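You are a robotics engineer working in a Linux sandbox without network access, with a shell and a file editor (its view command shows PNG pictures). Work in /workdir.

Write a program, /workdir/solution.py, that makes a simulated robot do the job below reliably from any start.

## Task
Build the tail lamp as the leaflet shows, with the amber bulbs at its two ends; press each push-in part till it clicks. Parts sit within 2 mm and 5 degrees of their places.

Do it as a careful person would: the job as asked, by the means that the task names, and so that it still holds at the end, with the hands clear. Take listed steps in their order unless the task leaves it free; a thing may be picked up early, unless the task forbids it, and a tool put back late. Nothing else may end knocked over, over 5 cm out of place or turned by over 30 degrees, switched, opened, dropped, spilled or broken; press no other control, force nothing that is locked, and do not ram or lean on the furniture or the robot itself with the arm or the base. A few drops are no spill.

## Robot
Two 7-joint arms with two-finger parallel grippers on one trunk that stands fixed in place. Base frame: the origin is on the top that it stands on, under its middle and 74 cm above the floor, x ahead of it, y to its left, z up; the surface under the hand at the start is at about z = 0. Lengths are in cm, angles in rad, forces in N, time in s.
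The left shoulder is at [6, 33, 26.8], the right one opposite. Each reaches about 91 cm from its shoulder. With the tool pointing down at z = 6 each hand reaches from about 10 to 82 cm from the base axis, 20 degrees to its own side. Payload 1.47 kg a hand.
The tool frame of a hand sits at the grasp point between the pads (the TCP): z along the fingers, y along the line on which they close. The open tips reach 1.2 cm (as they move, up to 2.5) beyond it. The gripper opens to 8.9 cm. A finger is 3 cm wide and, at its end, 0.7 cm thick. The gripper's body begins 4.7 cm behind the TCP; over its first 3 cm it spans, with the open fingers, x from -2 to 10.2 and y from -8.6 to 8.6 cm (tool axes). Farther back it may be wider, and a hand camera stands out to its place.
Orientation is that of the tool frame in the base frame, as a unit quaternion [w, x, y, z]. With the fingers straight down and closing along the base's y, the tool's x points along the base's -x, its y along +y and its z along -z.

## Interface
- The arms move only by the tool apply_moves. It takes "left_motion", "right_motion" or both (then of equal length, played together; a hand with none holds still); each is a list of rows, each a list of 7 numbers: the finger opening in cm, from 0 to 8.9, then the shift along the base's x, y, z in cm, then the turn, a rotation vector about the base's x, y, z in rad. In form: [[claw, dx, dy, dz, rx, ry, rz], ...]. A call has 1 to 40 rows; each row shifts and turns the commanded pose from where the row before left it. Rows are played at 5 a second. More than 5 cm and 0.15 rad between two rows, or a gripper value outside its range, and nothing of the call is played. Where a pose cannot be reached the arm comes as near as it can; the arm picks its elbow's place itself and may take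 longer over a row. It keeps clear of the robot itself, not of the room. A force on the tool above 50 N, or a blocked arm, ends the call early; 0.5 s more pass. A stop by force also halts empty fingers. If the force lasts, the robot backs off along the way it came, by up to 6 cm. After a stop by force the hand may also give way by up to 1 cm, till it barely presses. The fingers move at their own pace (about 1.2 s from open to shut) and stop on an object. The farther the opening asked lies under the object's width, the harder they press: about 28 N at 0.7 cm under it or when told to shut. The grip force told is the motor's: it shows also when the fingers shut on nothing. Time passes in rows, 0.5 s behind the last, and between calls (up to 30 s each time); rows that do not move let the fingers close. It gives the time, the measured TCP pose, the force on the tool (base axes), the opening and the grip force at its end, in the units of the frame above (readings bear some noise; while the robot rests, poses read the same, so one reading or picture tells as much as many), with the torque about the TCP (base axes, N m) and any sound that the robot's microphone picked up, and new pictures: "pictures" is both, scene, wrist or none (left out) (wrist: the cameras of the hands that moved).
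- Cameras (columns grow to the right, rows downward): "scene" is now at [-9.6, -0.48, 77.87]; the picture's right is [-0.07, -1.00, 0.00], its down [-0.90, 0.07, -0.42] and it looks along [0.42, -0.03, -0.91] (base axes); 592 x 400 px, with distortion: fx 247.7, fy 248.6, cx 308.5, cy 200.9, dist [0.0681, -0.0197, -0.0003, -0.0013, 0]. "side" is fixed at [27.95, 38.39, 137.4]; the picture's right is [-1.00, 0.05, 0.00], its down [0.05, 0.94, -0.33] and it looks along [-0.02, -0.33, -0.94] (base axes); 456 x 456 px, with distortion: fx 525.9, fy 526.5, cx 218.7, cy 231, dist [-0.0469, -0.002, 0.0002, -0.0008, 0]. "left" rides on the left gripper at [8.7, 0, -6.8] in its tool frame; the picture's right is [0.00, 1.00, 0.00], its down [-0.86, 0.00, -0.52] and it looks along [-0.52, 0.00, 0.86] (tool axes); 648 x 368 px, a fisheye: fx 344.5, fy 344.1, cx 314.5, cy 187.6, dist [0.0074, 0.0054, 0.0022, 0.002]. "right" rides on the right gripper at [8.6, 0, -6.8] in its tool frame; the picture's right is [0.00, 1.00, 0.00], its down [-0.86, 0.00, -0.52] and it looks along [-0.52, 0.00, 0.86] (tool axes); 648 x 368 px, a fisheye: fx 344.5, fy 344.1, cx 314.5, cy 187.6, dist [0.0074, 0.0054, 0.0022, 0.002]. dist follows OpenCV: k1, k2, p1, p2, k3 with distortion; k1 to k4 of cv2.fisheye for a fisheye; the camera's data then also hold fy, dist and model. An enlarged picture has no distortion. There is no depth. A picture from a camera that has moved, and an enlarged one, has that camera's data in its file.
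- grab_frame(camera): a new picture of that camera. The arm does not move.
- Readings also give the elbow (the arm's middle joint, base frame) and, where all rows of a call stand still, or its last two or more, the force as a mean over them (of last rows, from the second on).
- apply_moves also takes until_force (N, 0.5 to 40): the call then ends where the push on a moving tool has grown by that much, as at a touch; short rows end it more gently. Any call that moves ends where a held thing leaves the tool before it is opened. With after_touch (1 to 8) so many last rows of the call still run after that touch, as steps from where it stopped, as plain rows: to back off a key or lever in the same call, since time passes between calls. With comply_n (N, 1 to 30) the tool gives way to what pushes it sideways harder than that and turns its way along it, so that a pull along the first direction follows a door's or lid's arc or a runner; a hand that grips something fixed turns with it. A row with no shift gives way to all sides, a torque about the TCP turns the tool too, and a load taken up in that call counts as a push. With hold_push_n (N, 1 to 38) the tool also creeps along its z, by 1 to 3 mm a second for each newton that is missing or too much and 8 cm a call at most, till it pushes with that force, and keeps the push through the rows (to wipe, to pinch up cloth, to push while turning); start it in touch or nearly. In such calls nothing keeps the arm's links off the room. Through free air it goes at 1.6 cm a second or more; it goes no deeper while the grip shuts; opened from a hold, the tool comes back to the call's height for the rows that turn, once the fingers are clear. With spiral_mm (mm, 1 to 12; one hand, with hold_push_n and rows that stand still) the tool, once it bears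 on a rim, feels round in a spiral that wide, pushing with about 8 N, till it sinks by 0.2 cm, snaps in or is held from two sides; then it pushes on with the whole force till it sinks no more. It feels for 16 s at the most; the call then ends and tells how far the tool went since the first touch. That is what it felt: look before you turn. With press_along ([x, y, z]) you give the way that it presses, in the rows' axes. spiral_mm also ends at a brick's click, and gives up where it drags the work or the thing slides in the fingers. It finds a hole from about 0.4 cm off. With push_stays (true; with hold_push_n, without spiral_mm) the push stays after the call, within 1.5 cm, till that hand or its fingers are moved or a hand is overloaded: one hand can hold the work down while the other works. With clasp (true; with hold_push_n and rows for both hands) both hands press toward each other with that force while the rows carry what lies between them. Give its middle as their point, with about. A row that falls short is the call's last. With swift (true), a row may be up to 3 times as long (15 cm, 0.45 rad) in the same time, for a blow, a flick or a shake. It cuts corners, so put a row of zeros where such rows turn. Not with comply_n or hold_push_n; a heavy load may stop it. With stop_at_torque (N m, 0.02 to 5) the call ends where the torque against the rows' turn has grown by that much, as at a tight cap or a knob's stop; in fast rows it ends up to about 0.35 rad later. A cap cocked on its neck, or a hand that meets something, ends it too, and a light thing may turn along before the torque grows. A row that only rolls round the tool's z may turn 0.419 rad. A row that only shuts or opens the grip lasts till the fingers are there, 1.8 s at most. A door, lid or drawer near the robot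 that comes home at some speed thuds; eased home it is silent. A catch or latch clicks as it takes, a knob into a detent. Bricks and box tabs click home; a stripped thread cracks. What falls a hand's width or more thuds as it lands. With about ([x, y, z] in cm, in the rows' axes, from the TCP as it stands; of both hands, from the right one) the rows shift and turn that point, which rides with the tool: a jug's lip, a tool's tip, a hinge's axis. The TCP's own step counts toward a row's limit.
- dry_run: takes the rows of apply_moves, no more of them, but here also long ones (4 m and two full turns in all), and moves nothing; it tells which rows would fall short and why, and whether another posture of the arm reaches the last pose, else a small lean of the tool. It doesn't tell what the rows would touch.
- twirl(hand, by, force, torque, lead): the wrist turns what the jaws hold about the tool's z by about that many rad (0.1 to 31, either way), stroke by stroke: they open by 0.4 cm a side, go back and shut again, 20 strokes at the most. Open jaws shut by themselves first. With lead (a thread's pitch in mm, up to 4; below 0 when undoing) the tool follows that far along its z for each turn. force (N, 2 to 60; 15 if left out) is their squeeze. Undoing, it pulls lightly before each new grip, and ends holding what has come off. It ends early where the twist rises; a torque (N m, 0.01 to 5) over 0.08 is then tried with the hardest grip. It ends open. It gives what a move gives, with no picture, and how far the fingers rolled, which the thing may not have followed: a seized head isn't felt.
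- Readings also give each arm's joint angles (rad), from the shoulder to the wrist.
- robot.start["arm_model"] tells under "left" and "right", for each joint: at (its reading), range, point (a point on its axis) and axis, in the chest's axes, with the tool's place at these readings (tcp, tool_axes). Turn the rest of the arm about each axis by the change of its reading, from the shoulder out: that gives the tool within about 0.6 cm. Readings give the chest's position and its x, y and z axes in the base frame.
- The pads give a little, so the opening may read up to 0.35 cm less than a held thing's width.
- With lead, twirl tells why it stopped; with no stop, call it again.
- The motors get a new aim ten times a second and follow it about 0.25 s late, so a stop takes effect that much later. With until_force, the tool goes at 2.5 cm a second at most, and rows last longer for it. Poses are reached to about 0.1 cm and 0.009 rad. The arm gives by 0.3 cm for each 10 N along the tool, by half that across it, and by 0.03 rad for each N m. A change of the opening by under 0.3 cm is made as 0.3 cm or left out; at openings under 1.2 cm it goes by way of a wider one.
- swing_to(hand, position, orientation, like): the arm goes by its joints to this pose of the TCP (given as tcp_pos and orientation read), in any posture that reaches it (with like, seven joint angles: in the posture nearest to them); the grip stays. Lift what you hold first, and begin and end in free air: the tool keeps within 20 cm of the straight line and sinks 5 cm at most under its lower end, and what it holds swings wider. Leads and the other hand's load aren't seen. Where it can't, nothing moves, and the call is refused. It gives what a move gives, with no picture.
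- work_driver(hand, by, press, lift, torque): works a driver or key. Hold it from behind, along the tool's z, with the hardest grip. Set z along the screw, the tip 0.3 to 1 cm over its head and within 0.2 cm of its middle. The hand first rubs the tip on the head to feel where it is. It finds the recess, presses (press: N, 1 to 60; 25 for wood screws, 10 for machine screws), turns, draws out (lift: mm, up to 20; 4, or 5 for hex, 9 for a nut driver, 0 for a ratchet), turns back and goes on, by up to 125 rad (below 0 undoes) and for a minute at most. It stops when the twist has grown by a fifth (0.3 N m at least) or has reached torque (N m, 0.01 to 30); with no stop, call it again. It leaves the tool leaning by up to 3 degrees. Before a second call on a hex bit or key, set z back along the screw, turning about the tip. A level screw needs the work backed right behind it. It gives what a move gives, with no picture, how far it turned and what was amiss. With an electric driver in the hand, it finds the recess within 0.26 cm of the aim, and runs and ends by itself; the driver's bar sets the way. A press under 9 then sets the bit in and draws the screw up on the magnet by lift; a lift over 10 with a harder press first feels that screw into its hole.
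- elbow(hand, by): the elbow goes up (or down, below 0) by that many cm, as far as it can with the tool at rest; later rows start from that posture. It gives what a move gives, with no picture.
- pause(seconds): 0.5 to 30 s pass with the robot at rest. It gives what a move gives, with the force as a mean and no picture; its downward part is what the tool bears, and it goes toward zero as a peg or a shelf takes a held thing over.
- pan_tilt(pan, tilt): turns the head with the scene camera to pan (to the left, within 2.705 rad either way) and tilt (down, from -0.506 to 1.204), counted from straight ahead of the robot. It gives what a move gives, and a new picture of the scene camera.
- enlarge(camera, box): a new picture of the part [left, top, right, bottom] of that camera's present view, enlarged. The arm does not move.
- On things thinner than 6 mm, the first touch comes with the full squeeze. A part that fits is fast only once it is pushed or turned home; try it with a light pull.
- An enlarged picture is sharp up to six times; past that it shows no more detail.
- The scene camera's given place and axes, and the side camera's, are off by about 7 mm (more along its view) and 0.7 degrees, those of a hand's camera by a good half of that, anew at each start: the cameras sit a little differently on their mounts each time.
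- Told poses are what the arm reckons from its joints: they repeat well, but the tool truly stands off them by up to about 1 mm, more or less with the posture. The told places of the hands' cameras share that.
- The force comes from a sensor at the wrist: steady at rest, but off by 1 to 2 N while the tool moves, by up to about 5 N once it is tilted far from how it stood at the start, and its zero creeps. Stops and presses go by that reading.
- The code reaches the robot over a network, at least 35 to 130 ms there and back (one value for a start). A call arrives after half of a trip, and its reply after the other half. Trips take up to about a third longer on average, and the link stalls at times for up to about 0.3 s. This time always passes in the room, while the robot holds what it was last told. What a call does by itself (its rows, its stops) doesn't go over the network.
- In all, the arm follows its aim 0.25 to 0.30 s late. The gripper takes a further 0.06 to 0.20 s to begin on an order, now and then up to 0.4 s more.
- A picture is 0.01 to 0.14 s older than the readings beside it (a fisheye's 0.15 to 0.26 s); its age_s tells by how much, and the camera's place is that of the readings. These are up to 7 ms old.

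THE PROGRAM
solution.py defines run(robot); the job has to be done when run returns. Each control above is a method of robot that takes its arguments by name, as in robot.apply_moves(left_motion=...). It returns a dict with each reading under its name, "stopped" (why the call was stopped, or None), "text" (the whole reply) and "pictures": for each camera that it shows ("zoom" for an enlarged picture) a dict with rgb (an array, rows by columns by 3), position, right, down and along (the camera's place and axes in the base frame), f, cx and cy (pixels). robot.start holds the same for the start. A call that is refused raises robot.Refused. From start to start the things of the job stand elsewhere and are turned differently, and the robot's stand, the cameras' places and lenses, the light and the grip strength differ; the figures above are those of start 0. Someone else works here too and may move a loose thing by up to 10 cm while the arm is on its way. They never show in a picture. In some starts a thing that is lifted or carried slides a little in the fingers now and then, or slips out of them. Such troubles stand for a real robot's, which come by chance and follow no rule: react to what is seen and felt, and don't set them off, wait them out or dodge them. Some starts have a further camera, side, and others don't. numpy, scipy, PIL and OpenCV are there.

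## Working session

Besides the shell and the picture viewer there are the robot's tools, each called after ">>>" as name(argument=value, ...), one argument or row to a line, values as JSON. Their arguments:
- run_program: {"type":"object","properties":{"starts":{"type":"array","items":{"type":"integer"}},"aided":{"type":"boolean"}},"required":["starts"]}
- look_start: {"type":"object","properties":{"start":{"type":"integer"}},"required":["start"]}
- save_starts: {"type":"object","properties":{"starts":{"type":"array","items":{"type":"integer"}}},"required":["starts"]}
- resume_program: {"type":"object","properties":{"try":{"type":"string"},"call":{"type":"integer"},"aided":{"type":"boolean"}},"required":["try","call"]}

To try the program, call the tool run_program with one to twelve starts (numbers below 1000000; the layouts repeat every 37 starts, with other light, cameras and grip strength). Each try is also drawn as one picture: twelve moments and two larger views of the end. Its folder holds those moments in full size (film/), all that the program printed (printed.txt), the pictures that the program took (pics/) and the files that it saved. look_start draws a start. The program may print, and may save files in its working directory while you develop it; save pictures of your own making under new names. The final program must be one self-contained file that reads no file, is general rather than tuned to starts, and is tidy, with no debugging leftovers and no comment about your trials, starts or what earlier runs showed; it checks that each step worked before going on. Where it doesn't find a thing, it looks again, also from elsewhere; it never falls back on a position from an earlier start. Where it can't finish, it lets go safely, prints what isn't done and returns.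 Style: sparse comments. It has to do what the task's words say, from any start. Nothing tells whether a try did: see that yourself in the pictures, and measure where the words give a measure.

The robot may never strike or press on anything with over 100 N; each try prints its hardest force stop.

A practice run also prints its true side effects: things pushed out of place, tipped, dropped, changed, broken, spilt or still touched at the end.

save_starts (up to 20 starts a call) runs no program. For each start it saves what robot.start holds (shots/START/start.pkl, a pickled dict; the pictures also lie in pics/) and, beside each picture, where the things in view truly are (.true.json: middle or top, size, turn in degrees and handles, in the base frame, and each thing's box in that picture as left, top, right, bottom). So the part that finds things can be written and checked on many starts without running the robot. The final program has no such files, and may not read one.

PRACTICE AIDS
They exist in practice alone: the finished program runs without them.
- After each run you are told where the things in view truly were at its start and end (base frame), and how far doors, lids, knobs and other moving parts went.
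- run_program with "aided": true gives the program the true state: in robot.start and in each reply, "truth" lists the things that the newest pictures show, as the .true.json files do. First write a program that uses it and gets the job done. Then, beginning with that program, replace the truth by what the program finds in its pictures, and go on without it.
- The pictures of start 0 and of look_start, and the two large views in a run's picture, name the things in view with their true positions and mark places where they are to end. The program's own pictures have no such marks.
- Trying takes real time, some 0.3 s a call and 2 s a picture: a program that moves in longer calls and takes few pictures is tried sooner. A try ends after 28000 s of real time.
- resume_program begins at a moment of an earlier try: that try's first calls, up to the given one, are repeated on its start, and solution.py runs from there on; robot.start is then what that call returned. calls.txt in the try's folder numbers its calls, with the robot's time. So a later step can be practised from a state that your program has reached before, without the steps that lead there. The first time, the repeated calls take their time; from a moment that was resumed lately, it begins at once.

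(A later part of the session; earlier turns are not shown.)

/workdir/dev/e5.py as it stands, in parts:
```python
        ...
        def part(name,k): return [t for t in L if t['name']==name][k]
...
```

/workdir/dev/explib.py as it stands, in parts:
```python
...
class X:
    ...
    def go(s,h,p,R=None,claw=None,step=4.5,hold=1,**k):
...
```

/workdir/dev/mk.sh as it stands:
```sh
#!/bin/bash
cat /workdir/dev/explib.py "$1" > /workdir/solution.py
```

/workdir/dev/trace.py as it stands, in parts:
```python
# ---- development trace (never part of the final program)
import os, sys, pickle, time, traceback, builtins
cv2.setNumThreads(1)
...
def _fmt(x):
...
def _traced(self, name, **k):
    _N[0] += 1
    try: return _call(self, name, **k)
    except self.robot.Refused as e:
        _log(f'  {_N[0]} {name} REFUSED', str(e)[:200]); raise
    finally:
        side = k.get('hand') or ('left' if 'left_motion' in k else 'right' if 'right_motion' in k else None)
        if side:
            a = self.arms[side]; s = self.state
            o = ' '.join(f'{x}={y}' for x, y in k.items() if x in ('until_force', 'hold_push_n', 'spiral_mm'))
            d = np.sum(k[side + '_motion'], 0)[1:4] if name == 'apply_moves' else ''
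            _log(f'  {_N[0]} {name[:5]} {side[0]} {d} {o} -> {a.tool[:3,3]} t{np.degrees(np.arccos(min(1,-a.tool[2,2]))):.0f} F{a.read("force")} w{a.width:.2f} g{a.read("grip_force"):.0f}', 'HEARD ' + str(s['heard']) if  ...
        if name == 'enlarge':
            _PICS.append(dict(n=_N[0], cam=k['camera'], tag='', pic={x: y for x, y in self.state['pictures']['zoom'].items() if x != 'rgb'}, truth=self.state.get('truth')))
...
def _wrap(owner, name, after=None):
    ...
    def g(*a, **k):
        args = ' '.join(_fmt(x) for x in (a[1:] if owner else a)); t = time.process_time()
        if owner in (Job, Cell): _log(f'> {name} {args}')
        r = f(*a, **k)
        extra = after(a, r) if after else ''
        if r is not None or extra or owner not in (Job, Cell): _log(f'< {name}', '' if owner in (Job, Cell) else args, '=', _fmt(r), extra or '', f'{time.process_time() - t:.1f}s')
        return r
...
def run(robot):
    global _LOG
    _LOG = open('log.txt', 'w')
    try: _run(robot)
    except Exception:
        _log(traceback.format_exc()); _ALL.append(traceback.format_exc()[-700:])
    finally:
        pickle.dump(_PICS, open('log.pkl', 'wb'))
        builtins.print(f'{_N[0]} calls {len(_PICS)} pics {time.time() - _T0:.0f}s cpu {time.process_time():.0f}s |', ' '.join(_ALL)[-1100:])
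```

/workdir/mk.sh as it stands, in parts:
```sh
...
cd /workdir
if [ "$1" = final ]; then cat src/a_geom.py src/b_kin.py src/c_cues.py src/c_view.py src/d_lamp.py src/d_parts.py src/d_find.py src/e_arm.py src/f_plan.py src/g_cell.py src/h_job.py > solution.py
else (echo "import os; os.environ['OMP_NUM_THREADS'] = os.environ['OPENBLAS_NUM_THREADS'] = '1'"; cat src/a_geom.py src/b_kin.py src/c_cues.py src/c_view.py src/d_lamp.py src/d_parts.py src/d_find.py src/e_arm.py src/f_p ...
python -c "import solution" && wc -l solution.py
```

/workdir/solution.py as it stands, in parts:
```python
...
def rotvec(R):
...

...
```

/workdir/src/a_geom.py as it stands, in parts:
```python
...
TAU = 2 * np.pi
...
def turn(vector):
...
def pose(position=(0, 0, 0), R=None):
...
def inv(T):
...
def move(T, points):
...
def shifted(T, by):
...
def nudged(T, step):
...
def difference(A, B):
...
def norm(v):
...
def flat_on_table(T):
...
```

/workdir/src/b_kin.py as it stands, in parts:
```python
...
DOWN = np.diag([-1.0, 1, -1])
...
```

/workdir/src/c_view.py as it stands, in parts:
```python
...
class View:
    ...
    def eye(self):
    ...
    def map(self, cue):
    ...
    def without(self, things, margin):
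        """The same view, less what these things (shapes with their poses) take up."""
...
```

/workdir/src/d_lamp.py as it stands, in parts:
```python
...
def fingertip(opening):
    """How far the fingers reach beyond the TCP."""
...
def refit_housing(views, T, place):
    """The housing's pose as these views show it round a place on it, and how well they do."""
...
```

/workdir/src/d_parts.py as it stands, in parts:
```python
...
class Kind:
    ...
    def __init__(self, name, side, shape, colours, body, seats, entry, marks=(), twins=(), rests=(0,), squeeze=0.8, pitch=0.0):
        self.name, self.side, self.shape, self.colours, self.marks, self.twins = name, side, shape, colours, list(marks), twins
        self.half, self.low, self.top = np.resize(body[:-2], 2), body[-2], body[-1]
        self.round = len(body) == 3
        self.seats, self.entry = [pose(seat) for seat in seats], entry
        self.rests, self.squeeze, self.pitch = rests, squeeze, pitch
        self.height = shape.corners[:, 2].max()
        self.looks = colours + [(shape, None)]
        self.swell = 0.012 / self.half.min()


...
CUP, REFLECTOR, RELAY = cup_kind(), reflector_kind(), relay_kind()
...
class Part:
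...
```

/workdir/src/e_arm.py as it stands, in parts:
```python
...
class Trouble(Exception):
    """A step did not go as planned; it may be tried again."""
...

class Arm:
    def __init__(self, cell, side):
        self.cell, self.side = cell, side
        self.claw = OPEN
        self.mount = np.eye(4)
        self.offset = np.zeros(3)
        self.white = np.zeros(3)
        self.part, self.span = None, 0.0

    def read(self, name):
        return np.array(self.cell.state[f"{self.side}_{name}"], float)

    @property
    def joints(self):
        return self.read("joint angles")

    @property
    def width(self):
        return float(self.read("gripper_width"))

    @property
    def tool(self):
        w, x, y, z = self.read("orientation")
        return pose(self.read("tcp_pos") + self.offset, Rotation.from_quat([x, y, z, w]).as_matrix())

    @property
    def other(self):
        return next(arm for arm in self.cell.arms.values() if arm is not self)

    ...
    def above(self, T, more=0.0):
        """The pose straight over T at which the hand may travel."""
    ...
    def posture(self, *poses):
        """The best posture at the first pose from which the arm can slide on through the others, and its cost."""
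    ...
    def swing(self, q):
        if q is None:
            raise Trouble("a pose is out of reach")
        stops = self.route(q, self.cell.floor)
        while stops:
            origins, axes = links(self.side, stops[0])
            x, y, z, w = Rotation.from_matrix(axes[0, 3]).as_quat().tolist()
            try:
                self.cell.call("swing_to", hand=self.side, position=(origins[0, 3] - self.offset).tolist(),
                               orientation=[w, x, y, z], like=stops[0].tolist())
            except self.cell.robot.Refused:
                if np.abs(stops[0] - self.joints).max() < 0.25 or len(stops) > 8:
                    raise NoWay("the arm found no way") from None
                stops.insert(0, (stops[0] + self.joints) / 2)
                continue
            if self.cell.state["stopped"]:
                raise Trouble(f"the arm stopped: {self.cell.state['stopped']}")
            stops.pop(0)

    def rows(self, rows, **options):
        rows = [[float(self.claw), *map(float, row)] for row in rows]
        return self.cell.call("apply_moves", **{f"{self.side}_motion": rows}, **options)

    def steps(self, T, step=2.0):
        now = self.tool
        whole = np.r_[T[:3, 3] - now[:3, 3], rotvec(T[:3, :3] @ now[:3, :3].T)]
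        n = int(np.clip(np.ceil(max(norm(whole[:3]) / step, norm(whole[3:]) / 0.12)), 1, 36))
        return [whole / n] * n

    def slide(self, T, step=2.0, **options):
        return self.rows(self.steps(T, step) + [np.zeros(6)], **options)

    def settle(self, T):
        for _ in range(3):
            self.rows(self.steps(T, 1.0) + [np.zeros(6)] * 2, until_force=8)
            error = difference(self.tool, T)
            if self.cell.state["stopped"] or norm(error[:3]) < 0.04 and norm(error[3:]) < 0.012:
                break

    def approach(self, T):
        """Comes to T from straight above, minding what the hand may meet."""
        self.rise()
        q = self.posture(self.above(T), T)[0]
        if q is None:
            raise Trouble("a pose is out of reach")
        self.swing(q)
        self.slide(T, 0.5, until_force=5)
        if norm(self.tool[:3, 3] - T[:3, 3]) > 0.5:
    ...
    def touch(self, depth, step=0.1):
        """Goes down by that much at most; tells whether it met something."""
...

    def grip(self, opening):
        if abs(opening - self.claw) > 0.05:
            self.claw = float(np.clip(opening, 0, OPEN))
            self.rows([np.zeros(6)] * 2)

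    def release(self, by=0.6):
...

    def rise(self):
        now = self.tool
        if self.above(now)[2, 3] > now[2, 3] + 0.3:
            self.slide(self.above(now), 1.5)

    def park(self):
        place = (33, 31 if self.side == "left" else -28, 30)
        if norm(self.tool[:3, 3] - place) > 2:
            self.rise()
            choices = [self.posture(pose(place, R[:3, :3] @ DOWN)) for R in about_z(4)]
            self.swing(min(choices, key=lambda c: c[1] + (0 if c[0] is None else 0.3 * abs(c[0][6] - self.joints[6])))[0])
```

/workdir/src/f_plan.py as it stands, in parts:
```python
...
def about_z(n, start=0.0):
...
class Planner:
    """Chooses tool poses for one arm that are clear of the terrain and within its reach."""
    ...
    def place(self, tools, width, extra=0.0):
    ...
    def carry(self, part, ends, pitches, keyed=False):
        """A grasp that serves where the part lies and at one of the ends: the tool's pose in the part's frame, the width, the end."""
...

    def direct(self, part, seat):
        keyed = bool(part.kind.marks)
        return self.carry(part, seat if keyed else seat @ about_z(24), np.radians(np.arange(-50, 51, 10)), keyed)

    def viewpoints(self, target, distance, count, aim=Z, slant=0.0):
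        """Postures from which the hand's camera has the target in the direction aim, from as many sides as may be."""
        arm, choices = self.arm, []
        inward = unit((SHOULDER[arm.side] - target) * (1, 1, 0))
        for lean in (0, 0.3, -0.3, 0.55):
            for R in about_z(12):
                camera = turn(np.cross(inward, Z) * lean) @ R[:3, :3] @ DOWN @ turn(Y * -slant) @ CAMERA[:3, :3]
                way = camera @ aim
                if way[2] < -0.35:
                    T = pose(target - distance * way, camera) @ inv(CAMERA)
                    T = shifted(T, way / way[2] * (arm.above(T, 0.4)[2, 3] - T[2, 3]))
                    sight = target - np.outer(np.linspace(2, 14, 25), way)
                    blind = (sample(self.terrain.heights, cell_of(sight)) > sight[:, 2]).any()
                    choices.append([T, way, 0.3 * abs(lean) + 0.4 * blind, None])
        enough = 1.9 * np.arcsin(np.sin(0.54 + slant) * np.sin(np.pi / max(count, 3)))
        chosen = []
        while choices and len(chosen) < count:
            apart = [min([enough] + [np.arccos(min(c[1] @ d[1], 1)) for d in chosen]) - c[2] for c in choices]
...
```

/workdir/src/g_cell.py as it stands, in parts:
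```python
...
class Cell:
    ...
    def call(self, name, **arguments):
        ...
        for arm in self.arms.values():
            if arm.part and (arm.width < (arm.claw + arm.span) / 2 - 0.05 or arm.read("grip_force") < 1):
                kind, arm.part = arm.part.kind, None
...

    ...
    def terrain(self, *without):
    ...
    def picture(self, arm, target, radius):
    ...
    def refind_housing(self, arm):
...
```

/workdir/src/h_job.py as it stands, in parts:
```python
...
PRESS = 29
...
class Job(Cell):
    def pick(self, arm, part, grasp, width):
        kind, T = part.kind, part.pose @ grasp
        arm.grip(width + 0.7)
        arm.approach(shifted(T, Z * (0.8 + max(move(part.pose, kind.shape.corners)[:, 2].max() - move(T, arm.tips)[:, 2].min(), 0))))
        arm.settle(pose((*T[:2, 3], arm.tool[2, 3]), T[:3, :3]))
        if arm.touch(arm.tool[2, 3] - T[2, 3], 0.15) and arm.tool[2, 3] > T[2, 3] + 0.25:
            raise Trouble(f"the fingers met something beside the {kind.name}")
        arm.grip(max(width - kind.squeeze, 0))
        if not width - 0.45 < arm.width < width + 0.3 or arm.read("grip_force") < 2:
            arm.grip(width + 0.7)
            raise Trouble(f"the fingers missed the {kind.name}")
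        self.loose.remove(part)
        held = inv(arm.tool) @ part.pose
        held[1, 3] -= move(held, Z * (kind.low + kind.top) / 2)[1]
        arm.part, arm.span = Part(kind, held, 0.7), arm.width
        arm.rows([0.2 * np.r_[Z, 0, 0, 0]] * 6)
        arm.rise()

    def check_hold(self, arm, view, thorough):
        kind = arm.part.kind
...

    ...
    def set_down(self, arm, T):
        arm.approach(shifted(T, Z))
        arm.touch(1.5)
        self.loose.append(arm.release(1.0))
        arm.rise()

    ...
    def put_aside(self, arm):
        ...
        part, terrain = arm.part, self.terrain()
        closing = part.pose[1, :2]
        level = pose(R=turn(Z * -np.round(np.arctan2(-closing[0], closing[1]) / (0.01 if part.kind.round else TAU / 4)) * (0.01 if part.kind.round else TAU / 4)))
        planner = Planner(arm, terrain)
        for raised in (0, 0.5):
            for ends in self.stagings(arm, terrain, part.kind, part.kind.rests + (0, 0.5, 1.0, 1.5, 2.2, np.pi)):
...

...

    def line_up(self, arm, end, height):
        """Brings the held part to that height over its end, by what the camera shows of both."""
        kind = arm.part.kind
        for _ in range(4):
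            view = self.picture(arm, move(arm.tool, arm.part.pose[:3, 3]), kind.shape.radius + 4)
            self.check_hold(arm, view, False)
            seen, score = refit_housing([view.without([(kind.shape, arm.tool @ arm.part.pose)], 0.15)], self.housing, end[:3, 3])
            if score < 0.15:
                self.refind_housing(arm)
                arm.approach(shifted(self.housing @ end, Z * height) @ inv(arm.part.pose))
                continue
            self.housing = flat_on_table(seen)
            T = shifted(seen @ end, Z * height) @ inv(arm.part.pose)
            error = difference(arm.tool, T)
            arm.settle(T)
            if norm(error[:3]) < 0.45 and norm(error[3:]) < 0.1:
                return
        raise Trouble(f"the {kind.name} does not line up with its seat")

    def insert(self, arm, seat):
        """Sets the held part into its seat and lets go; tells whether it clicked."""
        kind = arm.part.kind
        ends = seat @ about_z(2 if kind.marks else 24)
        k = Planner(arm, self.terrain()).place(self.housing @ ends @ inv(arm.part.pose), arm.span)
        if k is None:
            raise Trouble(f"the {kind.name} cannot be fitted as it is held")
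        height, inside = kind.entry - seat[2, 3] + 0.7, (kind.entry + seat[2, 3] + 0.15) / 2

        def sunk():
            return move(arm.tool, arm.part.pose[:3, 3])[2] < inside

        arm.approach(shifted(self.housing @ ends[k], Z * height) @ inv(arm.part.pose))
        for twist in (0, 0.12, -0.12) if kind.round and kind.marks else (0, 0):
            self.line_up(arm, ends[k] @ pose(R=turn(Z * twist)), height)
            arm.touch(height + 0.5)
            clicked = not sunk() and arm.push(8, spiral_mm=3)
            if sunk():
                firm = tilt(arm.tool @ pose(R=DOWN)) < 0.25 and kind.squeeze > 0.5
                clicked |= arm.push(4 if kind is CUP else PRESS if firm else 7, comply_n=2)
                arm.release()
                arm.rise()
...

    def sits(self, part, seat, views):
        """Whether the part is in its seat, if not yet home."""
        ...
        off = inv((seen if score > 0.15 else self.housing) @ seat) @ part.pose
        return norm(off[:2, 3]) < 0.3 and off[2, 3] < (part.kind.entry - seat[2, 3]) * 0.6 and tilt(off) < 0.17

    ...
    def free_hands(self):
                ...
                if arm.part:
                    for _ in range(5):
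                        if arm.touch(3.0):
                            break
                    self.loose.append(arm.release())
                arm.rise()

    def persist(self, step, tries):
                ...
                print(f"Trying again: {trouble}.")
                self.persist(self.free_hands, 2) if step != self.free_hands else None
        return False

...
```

View /workdir/runs/015_start12/film.png

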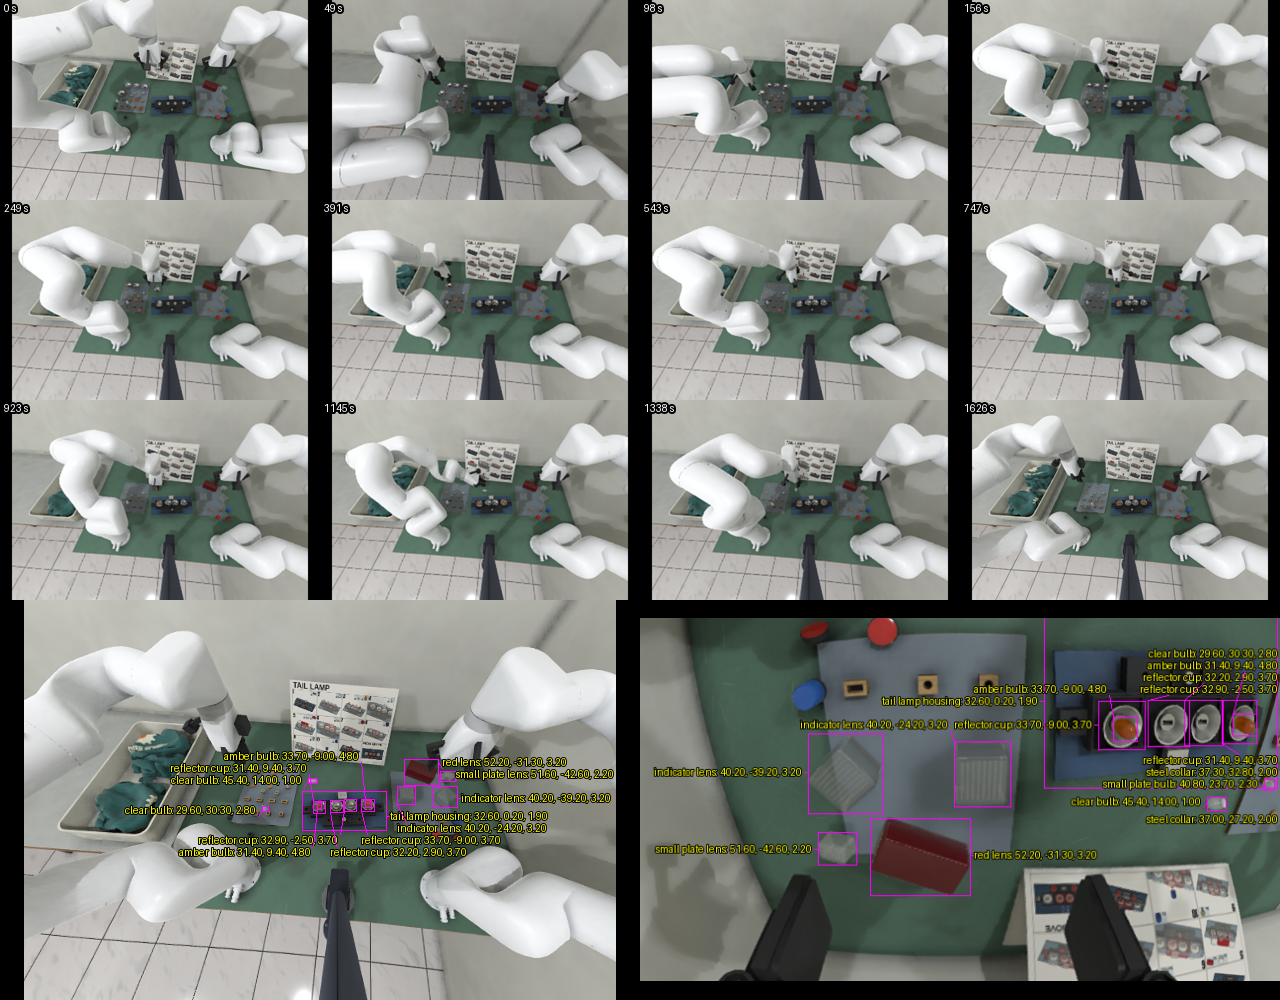

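```bash
cd /workdir
grep -n "def nudged" -A8 src/a_geom.py; grep -n "def difference" -A4 src/a_geom.py
python3 - <<'EOF'
import re
def sub(path, old, new):
    s = open(path).read(); assert s.count(old) == 1, (path, old, s.count(old)); open(path, 'w').write(s.replace(old, new))
def between(path, a, b, new):
    s = open(path).read(); i = s.index(a); j = s.index(b, i); open(path, 'w').write(s[:i] + new + s[j:])
A, P, C, J = 'src/e_arm.py', 'src/f_plan.py', 'src/g_cell.py', 'src/h_job.py'
sub(A, "        self.offset = np.zeros(3)\n", "        self.offset, self.told = np.zeros(3), np.eye(4)\n")
sub(A, '''    @property
    def other(self):''', '''    @property
    def aim(self):
        """The pose from which the next rows count."""
        told = shifted(self.told, self.offset)
        error = difference(told, self.tool)
        return told if norm(error[:3]) < 0.16 and norm(error[3:]) < 0.03 else self.tool

    @property
    def other(self):''')
sub(A, '''            stops.pop(0)
''', '''            self.told = pose(origins[0, 3] - self.offset, axes[0, 3])
            stops.pop(0)
''')
between(A, "    def rows(self", "    def grip(self", '''    def rows(self, rows, **options):
        self.told = shifted(nudged(self.aim, np.sum(rows, axis=0)), -self.offset)
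        rows = [[float(self.claw), *map(float, row)] for row in rows]
        return self.cell.call("apply_moves", **{f"{self.side}_motion": rows}, **options)

    def descend(self, T, slow=0.0, pace=0.15):
        """Goes to T, the last stretch slowly and straight down; tells whether it met something."""
        rows = steps(self.aim, shifted(T, Z * slow), 0.5) + [REST] + (steps(shifted(T, Z * slow), T, pace) if slow else [])
        return bool(self.rows(rows + [REST], until_force=3.5)["stopped"])

    def approach(self, T, slow=0.0):
        """Comes to T from straight above; tells how far over it the hand met something."""
        self.rise()
        self.swing(self.posture(self.above(T), T)[0])
        if self.descend(T, slow) and self.tool[2, 3] > T[2, 3] + slow + 0.3:
            raise Trouble("the hand met something on its way down")
        return self.tool[2, 3] - T[2, 3]

    def push(self, force, **options):
        """Presses downward; tells whether something clicked."""
        state = self.rows([REST] * 6, hold_push_n=force, press_along=[0, 0, -1], **options)
        return any(sound in str(state["heard"]) for sound in ("snap", "click"))

    def push_home(self, force):
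        clicked = self.push(force, comply_n=2)
        return self.push(2, comply_n=1) or clicked

''')
sub(A, "self.rows([np.zeros(6)] * 2)", "self.rows([REST] * 2)")
between(A, "    def rise(self", "    def park(self", '''    def rise(self):
        height = self.above(self.aim)[2, 3] - self.aim[2, 3]
        if height > 0.3:
            self.rows([np.r_[0, 0, 0.25, 0, 0, 0]] * 4 + steps(pose(), pose(Z * max(height - 1, 0)), 1.5) + [REST])

''')
sub(A, '''class Arm:
''', '''REST = np.zeros(6)


def steps(a, b, step):
    whole = difference(a, b)
    n = int(np.clip(np.ceil(max(norm(whole[:3]) / step, norm(whole[3:]) / 0.1)), 1, 19))
    return [whole / n] * n


class Arm:
''')
sub(C, '''if arm.part and (arm.width < (arm.claw + arm.span) / 2 - 0.05 or arm.read("grip_force") < 1):''', '''if arm.part and arm.width < (arm.claw + arm.span) / 2 - 0.05:''')
between(P, "    def direct(self", "    def viewpoints", '''    def direct(self, part, seat):
        """A grasp with which the part goes straight to its seat: all the way in if that can be, else far enough to be let go."""
        kind, plans = part.kind, []
        ends = seat if kind.marks else seat @ about_z(24)
        for short, penalty in ((-0.2, 0), (0.25 * kind.depth, 0.6)):
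            plan = self.carry(part, pose(Z * short) @ ends, np.radians(np.arange(-50, 51, 10)), bool(kind.marks))
            if plan:
                plans.append((plan[0] + penalty, *plan[1:]))
        return min(plans, key=lambda p: p[0], default=None)

''')
sub('src/d_parts.py', "self.seats, self.entry = [pose(seat) for seat in seats], entry", "self.seats, self.depth = [pose(seat) for seat in seats], entry - seats[0][2]")
between(J, "    def pick(self", "    def check_hold", '''    def pick(self, arm, part, grasp, width):
        kind, T = part.kind, part.pose @ grasp
        arm.grip(width + 0.7)
        beside = max(move(part.pose, kind.shape.corners)[:, 2].max() - move(T, arm.tips)[:, 2].min(), 0)
        if arm.approach(T, beside + 0.6) > 0.35:
            raise Trouble(f"the fingers met something beside the {kind.name}")
        arm.grip(max(width - kind.squeeze, 0))
        if not width - 0.45 < arm.width < width + 0.3 or arm.width < arm.claw + 0.12:
            arm.grip(max(width, arm.width) + 0.7)
            raise Trouble(f"the fingers missed the {kind.name}")
        self.loose.remove(part)
        held = inv(arm.tool) @ part.pose
        held[1, 3] -= move(held, Z * (kind.low + kind.top) / 2)[1]
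        arm.part, arm.span = Part(kind, held, 0.7), arm.width
        arm.rise()

''')
sub(J, '''        arm.approach(shifted(T, Z))
        arm.touch(1.5)
''', '''        arm.approach(shifted(T, -0.6 * Z), 1.6)
''')
between(J, "        closing = part.pose[1, :2]", "        planner = Planner(arm, terrain)\n        for raised", '''        yaw = np.arctan2(part.pose[1, 0], part.pose[1, 1])
        level = pose(R=turn(Z * (yaw if part.kind.round else np.round(yaw * 4 / TAU) * TAU / 4)))
''')
between(J, "    def line_up(self", "    def sits(self", '''    def line_up(self, arm, end, height):
        """The tool's pose with the held part in its end, by what the camera shows of both from that height over it."""
        kind = arm.part.kind
        for _ in range(4):
            view = self.picture(arm, move(arm.tool, arm.part.pose[:3, 3]), kind.shape.radius + 4)
            self.check_hold(arm, view, False)
            seen, score = refit_housing([view.without([(kind.shape, arm.tool @ arm.part.pose)], 0.15)], self.housing, end[:3, 3])
            if score < 0.15:
                self.refind_housing(arm)
                arm.approach(shifted(self.housing @ end, Z * height) @ inv(arm.part.pose))
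                continue
            self.housing = flat_on_table(seen)
            T = seen @ end @ inv(arm.part.pose)
            error = difference(arm.tool, shifted(T, Z * height))
            if norm(error[:3]) < 0.45 and norm(error[3:]) < 0.15:
                return T
            arm.descend(shifted(T, Z * height))
        raise Trouble(f"the {kind.name} does not line up with its seat")

    def insert(self, arm, seat):
        """Sets the held part into its seat and lets go; tells whether it clicked."""
        kind, planner = arm.part.kind, Planner(arm, self.terrain())
        ends = seat @ about_z(2 if kind.marks else 24)
        for short in (0, 0.3, 0.55):
            k = planner.place(pose(Z * short * kind.depth) @ self.housing @ ends @ inv(arm.part.pose), arm.span)
            if k is not None:
                break
        else:
            raise Trouble(f"the {kind.name} cannot be fitted as it is held")
        height = kind.depth + 0.7

        def sunk():
            return arm.tool[2, 3] < T[2, 3] + 0.5 * kind.depth + 0.08

        arm.approach(shifted(self.housing @ ends[k], Z * height) @ inv(arm.part.pose))
        for twist in (0, 0.12, -0.12) if kind.round and kind.marks else (0, 0):
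            T = self.line_up(arm, ends[k] @ pose(R=turn(Z * twist)), height)
            arm.descend(shifted(T, -0.3 * Z), height + 0.3, 0.1)
            clicked = not sunk() and arm.push(8, spiral_mm=3)
            if sunk():
                firm = not short and T[2, 2] < -0.97 and kind.squeeze > 0.5 and kind is not CUP
                clicked |= arm.push_home(PRESS if firm else 5)
                arm.release()
                arm.rise()
                return clicked
            arm.push(2, comply_n=1)
            arm.rows(steps(arm.aim, shifted(arm.aim, Z * 0.8), 0.3) + [REST] * 2)
        raise Trouble(f"the {kind.name} does not find its seat")

    def press(self, arm, kind, seat):
        """Presses a part home with the shut fingers; tells whether it clicked, and how far over home it is then."""
        top, asides = move(self.housing @ seat, Z * kind.height), (0, 0.5, -0.5, 1, -1)
        tools = np.concatenate([pose(top) @ about_z(24) @ pose(R=DOWN) @ pose((x, 0, -fingertip(0))) for x in asides])
        extra = np.repeat(np.square(asides), 24) + 0.1 * norm(tools[:, :3, 0] - arm.tool[:3, 0])
        arm.rise()
        arm.grip(0)
        k = Planner(arm, self.terrain()).place(pose(0.2 * Z) @ tools, 0, extra)
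        if k is None:
            raise Trouble(f"the fingers find no way to press the {kind.name}")
        arm.approach(shifted(tools[k], -0.45 * Z), kind.depth + 0.9)
        clicked = bool(self.state["stopped"]) and arm.push_home(PRESS)
        over = arm.tool[2, 3] - tools[k][2, 3]
        arm.rise()
        return clicked, over

''')
sub(J, "off[2, 3] < (part.kind.entry - seat[2, 3]) * 0.6", "off[2, 3] < 0.6 * part.kind.depth")
sub(J, '''                    for _ in range(5):
                        if arm.touch(3.0):
                            break
''', '''                    for _ in range(8):
                        if arm.descend(shifted(arm.aim, -3 * Z), 3):
                            break
''')
sub(J, '''                self.persist(self.free_hands, 2) if step != self.free_hands else None
''', '''                if step != self.free_hands:
                    self.persist(self.free_hands, 2)
''')
T = 'dev/trace.py'
sub(T, "args = ' '.join(_fmt(x) for x in (a[1:] if owner else a))", "args = ' '.join(_fmt(x) for x in (a[1:] if owner else a[:2] if name == 'find' else a[:1] if name in ('find_held', 'refit_housing', 'best_twin') else a))")
sub(T, "cpu {time.process_time():.0f}s |", "cpu {time.process_time():.0f}s {resource.getrusage(0).ru_maxrss >> 10}MB |")
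sub(T, "import os, sys,", "import os, sys, resource,")
sub(T, "'STOP ' + s['stopped'].split(':', 1)[-1][:70]", "'STOP ' + s['stopped'].split(':', 1)[-1].split(';')[0].replace('the force on the tool changed by as much as was asked', 'touch')[:70]")
EOF
grep -n "\.entry\|\.touch(\|\.slide(\|arm.settle(" src/*.py; ./mk.sh
```

```text
43:def nudged(T, step):
44-    return T @ pose(step[:3], turn(step[3:]))
45-
46-
47-def difference(A, B):
48-    D = inv(A) @ B
49-    return np.r_[D[:3, 3], rotvec(D[:3, :3])]
50-
51-
47:def difference(A, B):
48-    D = inv(A) @ B
49-    return np.r_[D[:3, 3], rotvec(D[:3, :3])]
50-
51-
1841 solution.py
```

```bash
cd /workdir && python3 - <<'EOF'
def sub(path, old, new):
    s = open(path).read(); assert s.count(old) == 1, (path, old, s.count(old)); open(path, 'w').write(s.replace(old, new))
A='src/e_arm.py'
sub(A, "    whole = difference(a, b)\n", "    whole = np.r_[b[:3, 3] - a[:3, 3], rotvec(b[:3, :3] @ a[:3, :3].T)]\n")
sub(A, "        self.told = shifted(nudged(self.aim, np.sum(rows, axis=0)), -self.offset)\n", "        aim, whole = self.aim, np.sum(rows, axis=0)\n        self.told = pose(aim[:3, 3] + whole[:3] - self.offset, turn(whole[3:]) @ aim[:3, :3])\n")
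EOF
cat > dev/ed.py <<'EOF'
import os; os.chdir('/workdir')
def sub(path, old, new):
    s = open(path).read(); assert s.count(old) == 1, (path, old, s.count(old)); open(path, 'w').write(s.replace(old, new))
def between(path, a, b, new):
    s = open(path).read(); i = s.index(a); j = s.index(b, i); open(path, 'w').write(s[:i] + new + s[j:])
G, K, U, V, L, R, F, A, P, C, J, T = [f'src/{n}.py' for n in 'a_geom b_kin c_cues c_view d_lamp d_parts d_find e_arm f_plan g_cell h_job'.split()] + ['dev/trace.py']
EOF
./mk.sh; python3 -m pyflakes solution.py 2>&1 | head; free -m | head -2
```

```text
1842 solution.py
python3.13: No module named pyflakes
               total        used        free      shared  buff/cache   available
Mem:            3984         330        3606          13         268        3654
```

>>> run_program(
  starts=[12,9,4,10,16],
)

```text
start 12: the program ran to its end; ended at 1393 s after 735 calls; force stops 0; side effects: none; picture: runs/017_start12/film.png
truly, at the start (base frame, cm): tail lamp housing middle [32.6, 0.2, 1.9], turned -83.0 degrees; reflector cup middle [47.8, 38.2, 1.8], turned -90.0 degrees; reflector cup middle [47.8, 31.2, 1.8], turned -90.0 degrees; reflector cup middle [39.4, 41.7, 1.8], turned 86.0 degrees; reflector cup middle [47.5, 24.0, 1.8], turned 127.0 degrees; steel collar middle [37.3, 32.8, 2.0], turned 172.0 degrees; steel collar middle [37.0, 27.2, 2.0], turned 12.0 degrees; amber bulb middle [33.8, 28.7, 3.0], turned -90.0 degrees; clear bulb middle [31.8, 43.0, 1.9], turned 107.0 degrees; clear bulb middle [30.9, 34.5, 2.8], turned -103.0 degrees; amber bulb middle [25.3, 23.9, 2.8], turned 148.0 degrees; small plate bulb middle [40.8, 23.7, 2.3], turned -90.0 degrees; red lens middle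 [52.2, -31.3, 3.2], turned 67.0 degrees; indicator lens middle [40.2, -24.2, 3.2], turned -89.0 degrees; indicator lens middle [40.2, -39.2, 3.2], turned -139.0 degrees; small plate lens middle [51.6, -42.6, 2.2], turned 90.0 degrees
truly, at the end (base frame, cm): tail lamp housing middle [32.5, 0.2, 1.9], turned -83.0 degrees; reflector cup middle [33.6, -9.0, 3.7], turned 37.0 degrees; reflector cup middle [32.8, -2.5, 3.7], turned 22.0 degrees; reflector cup middle [31.3, 9.5, 3.7], turned -102.0 degrees; reflector cup middle [32.2, 3.0, 3.7], turned 29.0 degrees; steel collar middle [37.3, 32.8, 2.0], turned 172.0 degrees; steel collar middle [37.0, 27.2, 2.0], turned 12.0 degrees; amber bulb middle [31.4, 9.5, 4.8], turned 97.0 degrees; clear bulb middle [32.9, -2.5, 4.8], turned -84.0 degrees; clear bulb middle [32.2, 3.0, 4.8], turned -86.0 degrees; amber bulb middle [33.7, -9.0, 4.8], turned -83.0 degrees; small plate bulb middle [27.3, -0.4, 4.1], turned -76.0 degrees; red lens middle [32.5, 0.2, 5.1], turned -83.0 degrees; indicator lens middle [33.7, -9.0, 5.1], turned -84.0 degrees; indicator lens middle [31.4, 9.5, 5.1], turned 97.0 degrees; small plate lens middle [51.8, -42.1, 2.3], turned 88.0 degrees
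735 calls 145 pics 1119s cpu 69s 209MB | 269:the clear bulb cannot be fitted as it is held. 344:the clear bulb does not find its seat. 390:the clear bulb cannot be fitted as it is held. 550:the fingers met something beside the small lens. 567:the fingers met something beside the small lens. 584:the fingers met something beside the small lens. 601:the fingers met something beside the small lens. 617:the fingers met something beside the small lens. 631:the fingers met something beside the small lens. 648:the fingers met something beside the small lens. 663:the fingers met something beside the small lens. 680:the fingers met something beside the small lens. 698:the fingers met something beside the small lens. 714:the fingers met something beside the small lens. 731:the fingers met something beside the small lens. 735:Not fitted: small lens, round reflector, round reflector, grommet, grommet, steel collar, steel collar, relay.

start 9: the program ran to its end; ended at 1290 s after 660 calls; force stops 0; side effects: none; picture: runs/017_start9/film.png
truly, at the start (base frame, cm): tail lamp housing middle [34.5, 4.0, 1.9], turned -89.0 degrees; reflector cup middle [45.8, 26.1, 1.8], turned 52.0 degrees; reflector cup middle [43.8, 33.4, 1.8], turned 3.0 degrees; reflector cup middle [34.9, 48.3, 1.4], turned 163.0 degrees; reflector cup middle [35.8, 36.2, 1.8], turned -90.0 degrees; steel collar middle [19.9, 24.7, 1.0], turned 7.0 degrees; steel collar middle [33.8, 31.5, 2.0], turned 19.0 degrees; amber bulb middle [26.6, 34.1, 2.8], turned -174.0 degrees; clear bulb middle [32.5, 42.4, 2.8], turned 147.0 degrees; clear bulb middle [25.8, 39.4, 2.8], turned -171.0 degrees; amber bulb middle [25.6, 28.9, 2.8], turned -50.0 degrees; small plate bulb middle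 [38.7, 24.4, 1.2], turned 29.0 degrees; red lens middle [47.4, -24.9, 3.0], turned 85.0 degrees; indicator lens middle [33.6, -19.6, 3.2], turned -93.0 degrees; indicator lens middle [19.6, -17.9, 3.2], turned -3.0 degrees; small plate lens middle [32.4, -36.3, 2.5], turned 10.0 degrees
truly, at the end (base frame, cm): tail lamp housing middle [34.5, 4.0, 1.9], turned -89.0 degrees; reflector cup middle [34.3, 13.3, 3.7], turned 98.0 degrees; reflector cup middle [34.4, 6.8, 3.7], turned -71.0 degrees; reflector cup middle [34.5, 1.3, 3.7], turned 131.0 degrees; reflector cup middle [34.8, -5.3, 3.7], turned -150.0 degrees; steel collar middle [19.9, 24.7, 1.0], turned 7.0 degrees; steel collar middle [33.8, 31.5, 2.0], turned 19.0 degrees; amber bulb middle [34.3, 13.3, 4.8], turned 91.0 degrees; clear bulb middle [34.4, 6.8, 4.8], turned -86.0 degrees; clear bulb middle [34.6, 1.3, 4.8], turned 92.0 degrees; amber bulb middle [34.7, -5.3, 4.8], turned 91.0 degrees; small plate bulb middle [29.2, 3.9, 4.3], turned -89.0 degrees; red lens middle [47.1, -25.0, 3.1], turned 87.0 degrees; indicator lens middle [34.7, -5.3, 5.1], turned 91.0 degrees; indicator lens middle [34.3, 13.3, 5.1], turned -89.0 degrees; small plate lens middle [32.4, -36.3, 2.5], turned 10.0 degrees
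660 calls 138 pics 1084s cpu 61s 211MB | 360:the indicator lens does not find its seat. 415:the hand met something on its way down. 442:the hand met something on its way down. 446:Putting a part down: the hand met something on its way down. 464:the fingers missed the indicator lens. 504:the fingers met something beside the red lens. 518:the fingers met something beside the red lens. 532:the fingers met something beside the red lens. 546:the fingers met something beside the red lens. 560:the fingers met something beside the red lens. 574:the fingers met something beside the red lens. 588:the fingers met something beside the red lens. 602:the fingers met something beside the red lens. 616:the fingers met something beside the red lens. 630:the fingers met something beside the red lens. 644:the fingers met something beside the red lens. 658:the fingers met something beside the red lens. 660:Not fitted: red lens, small lens, round reflector, round reflector, grommet, grommet, steel collar, steel collar, relay.

start 4: the program ran to its end; ended at 2941 s after 1347 calls; force stops 0; side effects: none; picture: runs/017_start4/film.png
truly, at the start (base frame, cm): tail lamp housing middle [33.5, -4.1, 1.9], turned 178.0 degrees; reflector cup middle [51.6, 34.8, 1.8], turned -164.0 degrees; reflector cup middle [46.9, 19.4, 1.5], turned -9.0 degrees; reflector cup middle [40.8, 38.2, 1.8], turned -90.0 degrees; reflector cup middle [40.8, 31.2, 1.8], turned -90.0 degrees; steel collar middle [39.3, 19.7, 1.0], turned -142.0 degrees; steel collar middle [52.3, 20.4, 1.1], turned 16.0 degrees; amber bulb middle [20.1, 27.8, 1.0], turned 110.0 degrees; clear bulb middle [34.4, 43.2, 1.9], turned 63.0 degrees; clear bulb middle [33.8, 33.7, 3.0], turned -90.0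 degrees; amber bulb middle [32.1, 24.5, 2.8], turned -162.0 degrees; small plate bulb middle [40.8, 23.7, 2.3], turned -90.0 degrees; red lens middle [50.1, -29.9, 3.2], turned -66.0 degrees; indicator lens middle [35.3, -31.5, 3.2], turned -18.0 degrees; indicator lens middle [36.5, -41.4, 3.2], turned -48.0 degrees; small plate lens middle [50.9, -40.7, 2.5], turned 103.0 degrees
truly, at the end (base frame, cm): tail lamp housing middle [33.5, -4.1, 1.9], turned 178.0 degrees; reflector cup middle [36.2, -4.2, 3.7], turned 163.0 degrees; reflector cup middle [24.1, -3.7, 3.7], turned -135.0 degrees; reflector cup middle [30.7, -4.0, 3.7], turned -62.0 degrees; reflector cup middle [42.7, -4.5, 3.7], turned 90.0 degrees; steel collar middle [47.7, -4.7, 2.7], turned -57.0 degrees; steel collar middle [33.3, 14.1, 0.6], turned 2.0 degrees; amber bulb middle [24.2, -3.8, 4.8], turned -1.0 degrees; clear bulb middle [36.2, -4.2, 4.8], turned 178.0 degrees; clear bulb middle [30.7, -4.0, 4.8], turned -2.0 degrees; amber bulb middle [42.7, -4.5, 4.8], turned 176.0 degrees; small plate bulb middle [33.7, 1.2, 4.1], turned 0.0 degrees; red lens middle [33.5, -4.1, 5.1], turned -3.0 degrees; indicator lens middle [24.2, -3.8, 5.1], turned 178.0 degrees; indicator lens middle [42.7, -4.5, 5.2], turned 178.0 degrees; small plate lens middle [33.7, 1.2, 4.4], turned 178.0 degrees
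1347 calls 239 pics 3161s cpu 104s 205MB | 268:the arm found no way. 291:the arm found no way. 530:the small lens does not find its seat. 613:the round reflector cannot be fitted as it is held. 677:the arm found no way. 713:the grommet does not find its seat. 771:the grommet does not line up with its seat. 852:the fingers missed the grommet. 933:the steel collar is not where it was. 964:the steel collar does not find its seat. 1001:the steel collar does not find its seat. 1038:the steel collar does not find its seat. 1073:the steel collar does not find its seat. 1110:the steel collar does not find its seat. 1151:the steel collar does not find its seat. 1188:the steel collar does not find its seat. 1229:the steel collar does not find its seat. 1237:Putting a part down: the arm found no way. 1281:the steel collar does not find its seat. 1289:Putting a part down: the arm found no way. 1335:the steel collar does not find its seat. 1347:Not fitted: steel collar, steel collar, relay.

start 10: the program ran to its end; ended at 1505 s after 870 calls; force stops 0; side effects: none; picture: runs/017_start10/film.png
truly, at the start (base frame, cm): tail lamp housing middle [29.5, -4.9, 1.9], turned -177.0 degrees; reflector cup middle [44.2, 36.4, 1.8], turned -19.0 degrees; reflector cup middle [47.6, 21.9, 1.5], turned -76.0 degrees; reflector cup middle [35.8, 33.2, 1.8], turned -90.0 degrees; reflector cup middle [37.3, 14.3, 1.5], turned -107.0 degrees; steel collar middle [38.6, 21.4, 2.0], turned -135.0 degrees; steel collar middle [22.7, 20.3, 2.0], turned -78.0 degrees; amber bulb middle [28.8, 23.7, 3.0], turned -90.0 degrees; clear bulb middle [28.8, 33.7, 3.0], turned -90.0 degrees; clear bulb middle [26.3, 28.1, 2.8], turned 1.0 degrees; amber bulb middle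 [24.9, 9.7, 1.0], turned 60.0 degrees; small plate bulb middle [30.7, 13.7, 0.6], turned -6.0 degrees; red lens middle [46.1, -27.4, 3.0], turned -90.0 degrees; indicator lens middle [34.7, -26.6, 3.2], turned 89.0 degrees; indicator lens middle [34.7, -38.6, 3.2], turned -86.0 degrees; small plate lens middle [16.3, -33.3, 1.3], turned 109.0 degrees
truly, at the end (base frame, cm): tail lamp housing middle [29.5, -4.9, 1.9], turned -177.0 degrees; reflector cup middle [38.7, -4.3, 3.7], turned 165.0 degrees; reflector cup middle [32.3, -4.7, 3.7], turned -11.0 degrees; reflector cup middle [20.3, -5.4, 3.7], turned 49.0 degrees; reflector cup middle [26.7, -5.0, 3.7], turned 139.0 degrees; steel collar middle [38.6, 21.4, 2.0], turned -135.0 degrees; steel collar middle [22.7, 20.3, 2.0], turned -78.0 degrees; amber bulb middle [38.8, -4.4, 4.8], turned 0.0 degrees; clear bulb middle [26.7, -5.1, 4.8], turned -174.0 degrees; clear bulb middle [32.2, -4.7, 4.8], turned 3.0 degrees; amber bulb middle [20.2, -5.4, 4.8], turned -176.0 degrees; small plate bulb middle [29.2, 0.4, 4.1], turned -177.0 degrees; red lens middle [29.5, -4.9, 5.1], turned -177.0 degrees; indicator lens middle [38.8, -4.4, 5.1], turned -177.0 degrees; indicator lens middle [20.2, -5.4, 5.1], turned -177.0 degrees; small plate lens middle [16.3, -33.3, 1.3], turned 109.0 degrees
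870 calls 153 pics 1258s cpu 106s 240MB | 366:the fingers met something beside the small bulb. 424:the arm found no way. 448:the arm found no way. 474:the small bulb cannot be fitted as it is held. 637:the arm found no way. 658:the arm found no way. 679:the arm found no way. 700:the arm found no way. 721:the arm found no way. 742:the arm found no way. 763:the arm found no way. 784:the arm found no way. 805:the arm found no way. 827:the arm found no way. 848:the arm found no way. 869:the arm found no way. 870:Not fitted: small lens, round reflector, round reflector, grommet, grommet, steel collar, steel collar, relay.

start 16: the program ran to its end; ended at 879 s after 482 calls; force stops 0; side effects: none; picture: runs/017_start16/film.png
truly, at the start (base frame, cm): tail lamp housing middle [24.6, 3.6, 1.9], turned 146.0 degrees; reflector cup middle [46.9, 46.5, 1.5], turned 45.0 degrees; reflector cup middle [44.0, 27.8, 1.8], turned 107.0 degrees; reflector cup middle [35.8, 43.2, 1.8], turned -90.0 degrees; reflector cup middle [35.8, 36.2, 1.8], turned -90.0 degrees; steel collar middle [20.5, 27.6, 2.0], turned -123.0 degrees; steel collar middle [26.0, 26.4, 2.0], turned -162.0 degrees; amber bulb middle [25.9, 37.3, 1.9], turned -136.0 degrees; clear bulb middle [28.8, 43.7, 3.0], turned -90.0 degrees; clear bulb middle [28.8, 38.7, 3.0], turned -90.0 degrees; amber bulb middle [32.4, 27.3, 2.8], turned -151.0 degrees; small plate bulb middle [35.8, 28.7, 2.3], turned -90.0 degrees; red lens middle [42.7, -22.4, 3.2], turned -93.0 degrees; indicator lens middle [18.0, -19.9, 2.9], turned -172.0 degrees; indicator lens middle [33.6, -28.0, 3.2], turned -93.0 degrees; small plate lens middle [38.8, -35.9, 2.5], turned 68.0 degrees
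truly, at the end (base frame, cm): tail lamp housing middle [24.6, 3.6, 1.9], turned 146.0 degrees; reflector cup middle [22.2, 5.1, 3.7], turned 9.0 degrees; reflector cup middle [32.2, -1.6, 3.7], turned 118.0 degrees; reflector cup middle [16.8, 8.8, 3.7], turned -79.0 degrees; reflector cup middle [26.8, 2.0, 3.7], turned 56.0 degrees; steel collar middle [20.5, 27.6, 2.0], turned -123.0 degrees; steel collar middle [26.0, 26.4, 2.0], turned -162.0 degrees; amber bulb middle [36.4, 15.8, 1.0], turned -180.0 degrees; clear bulb middle [28.8, 43.7, 3.0], turned -90.0 degrees; clear bulb middle [29.1, 18.5, 1.0], turned 0.0 degrees; amber bulb middle [32.3, -1.6, 4.8], turned -34.0 degrees; small plate bulb middle [35.8, 28.8, 2.3], turned -89.0 degrees; red lens middle [42.7, -22.4, 3.2], turned -93.0 degrees; indicator lens middle [18.0, -19.9, 2.9], turned -172.0 degrees; indicator lens middle [33.6, -28.0, 3.2], turned -93.0 degrees; small plate lens middle [38.8, -35.9, 2.5], turned 68.0 degrees
482 calls 97 pics 716s cpu 49s 205MB | 292:the fingers met something beside the amber bulb. 310:the fingers met something beside the amber bulb. 329:the fingers met something beside the amber bulb. 346:the fingers met something beside the amber bulb. 366:the fingers met something beside the amber bulb. 384:the fingers met something beside the amber bulb. 402:the fingers met something beside the amber bulb. 420:the fingers met something beside the amber bulb. 439:the fingers met something beside the amber bulb. 458:the fingers met something beside the amber bulb. 477:the fingers met something beside the amber bulb. 482:Not fitted: amber bulb, clear bulb, clear bulb, small bulb, indicator lens, indicator lens, red lens, small lens, round reflector, round reflector, grommet,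 grommet, steel collar, steel collar, relay.
```

```bash
cd /workdir && cat > dev/lg.sh <<'EOF'
#!/bin/bash
# lg.sh run start from to [width] : log lines between two call numbers; swings hidden
awk -v a=$3 -v b=$4 '/^  [0-9]/{n=$1} n>=a && n<=b' /workdir/runs/$(printf %03d $1)_start$2/log.txt | grep -v -E "^  [0-9]+ swing . +->|^> sits|^< sits  = False|^> inspect|^< find \[|^> work_on|^< best_twin" | sed -E 's/ +/ /g; s/\[ /[/g; s/until_force=3.5//; s/apply //; s/ [0-9.]+s$//; s/-0\.( |\])/0\1/g; s/([0-9])\.( |\])/\1\2/g' | cut -c1-${5:-200}
EOF
chmod +x dev/lg.sh; dev/lg.sh 17 12 540 552; echo; dev/lg.sh 17 9 495 505; echo; dev/lg.sh 17 16 280 293; echo;  dev/lg.sh 17 10 355 367; echo; grep -h REFUSED runs/017_start*/log.txt | cut -d' ' -f4- | cut -c1-220 | sed -E 's/[0-9.]+/N/g' | sort | uniq -c
```

```text
< inspect = [right [V109 V110 V111]] <small lens [51.56 -42.68 2.19] t18 y89 s0.57>
< direct <small lens [51.56 -42.68 2.19] t18 y89 s0.57> {[27.22 -0.45 2.85] t0 y-83} = [1.04 {[0 0.78 3.7 ] t160 y90} 4.20 {[27.22 -0.45 2.65] t0 y97}] pitch 20 tip [0 -0.03 1.47] pick tilt 27
> pick right <small lens [51.56 -42.68 2.19] t18 y89 s0.57> {[0 0.78 3.7 ] t160 y90} 4.20
 548 r [0 0 0] -> [49.35 -44.18 14.01] t0 F[0.1 0.8 0.1] w4.88 g0 
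 550 r [0 0 -8.33]  -> [50.73 -43.33 6.08] t27 F[0 0.6 0.1] w4.88 g0 STOP touch 
## Trying again: the fingers met something beside the small lens.
 551 r [0 0 6.45] -> [50.72 -43.29 12.53] t27 F[0 0.9 -0.1] w4.88 g0 
 552 r [0 0 0] -> [50.83 -43.29 12.56] t27 F[-0.3 0.4 0.3] w8.88 g0 

< inspect = [right [V102 V103 V104]] <red lens [47.39 -24.79 2.95] t16 y85 s0.43>
< direct <red lens [47.39 -24.79 2.95] t16 y85 s0.43> {[34.55 4.17 2.85] t0 y-89} = [0.26 {[0.2 0 3.53] t180 y180} 5.80 {[34.55 4.17 2.65] t0 y-89}] pitch -0 tip [0.2 0 1.4] pick tilt 16
> pick right <red lens [47.39 -24.79 2.95] t16 y85 s0.43> {[0.2 0 3.53] t180 y180} 5.80
 502 r [0 0 0] -> [43.52 -27.15 18.06] t0 F[-0.2 -0.3 0.1] w6.48 g0 
 504 r [0 0 -8.09]  -> [47.83 -24.64 7.19] t15 F[-0.1 -0.1 1.5] w6.53 g1 STOP touch 
## Trying again: the fingers met something beside the red lens.
 505 r [0 0 5.08] -> [47.77 -24.6 12.25] t16 F[-0.7 -0.8 0.4] w6.48 g0 

< inspect = [left [V64 V65 V66]] <amber bulb [36.31 15.89 1.04] t92 y-1 s1.00>
< direct <amber bulb [36.31 15.89 1.04] t92 y-1 s1.00> {[16.67 8.9 2.9 ] t0 y146} = [4.39 {[-0.47 -1.74 4.46] t150 y-105} 1.95 {[16.67 8.9 3.12] t0 y146}] pitch 30 tip [-0.14 -0.53 2.29] pick tilt 62
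> pick left <amber bulb [36.31 15.89 1.04] t92 y-1 s1.00> {[-0.47 -1.74 4.46] t150 y-105} 1.95
 287 l [0 0 0] -> [34.37 14.74 12.21] t0 F[-0.1 0.3 0 ] w2.58 g0 
 292 l [0 0 -7.79]  -> [36.3 18.52 4.35] t62 F[0.8 0.2 0.1] w2.58 g0 STOP touch 
## Trying again: the fingers met something beside the amber bulb.
 293 l [0 0 6.21] -> [36.3 18.53 10.54] t62 F[0.6 0.2 -0.4] w2.58 g0 

< inspect = [left [V74 V75 V76]] <small bulb [30.63 13.73 0.59] t89 y-6 s0.61>
< direct <small bulb [30.63 13.73 0.59] t89 y-6 s0.61> {[29.13 0.47 2.9 ] t0 y-177} = [4.38 {[1.16 1.66 3.39] t150 y55} 1.11 {[29.13 0.47 3.08] t0 y3}] pitch 30 tip [0.45 0.64 1.22] pick tilt 59
> pick left <small bulb [30.63 13.73 0.59] t89 y-6 s0.61> {[1.16 1.66 3.39] t150 y55} 1.11
 363 l [0 0 0] -> [29.03 14.55 11.12] t0 F[0.4 -0.3 0.3] w1.84 g0 
 366 l [0 0 -7.96]  -> [30.41 11.57 3.75] t59 F[0.1 0 0.2] w1.84 g0 STOP touch 
## Trying again: the fingers met something beside the small bulb.
 367 l [0 0 6.87] -> [30.39 11.65 10.62] t59 F[0.2 -0.1 0 ] w1.84 g0 

     89 swing_to REFUSED it found no way there; nothing moved
```

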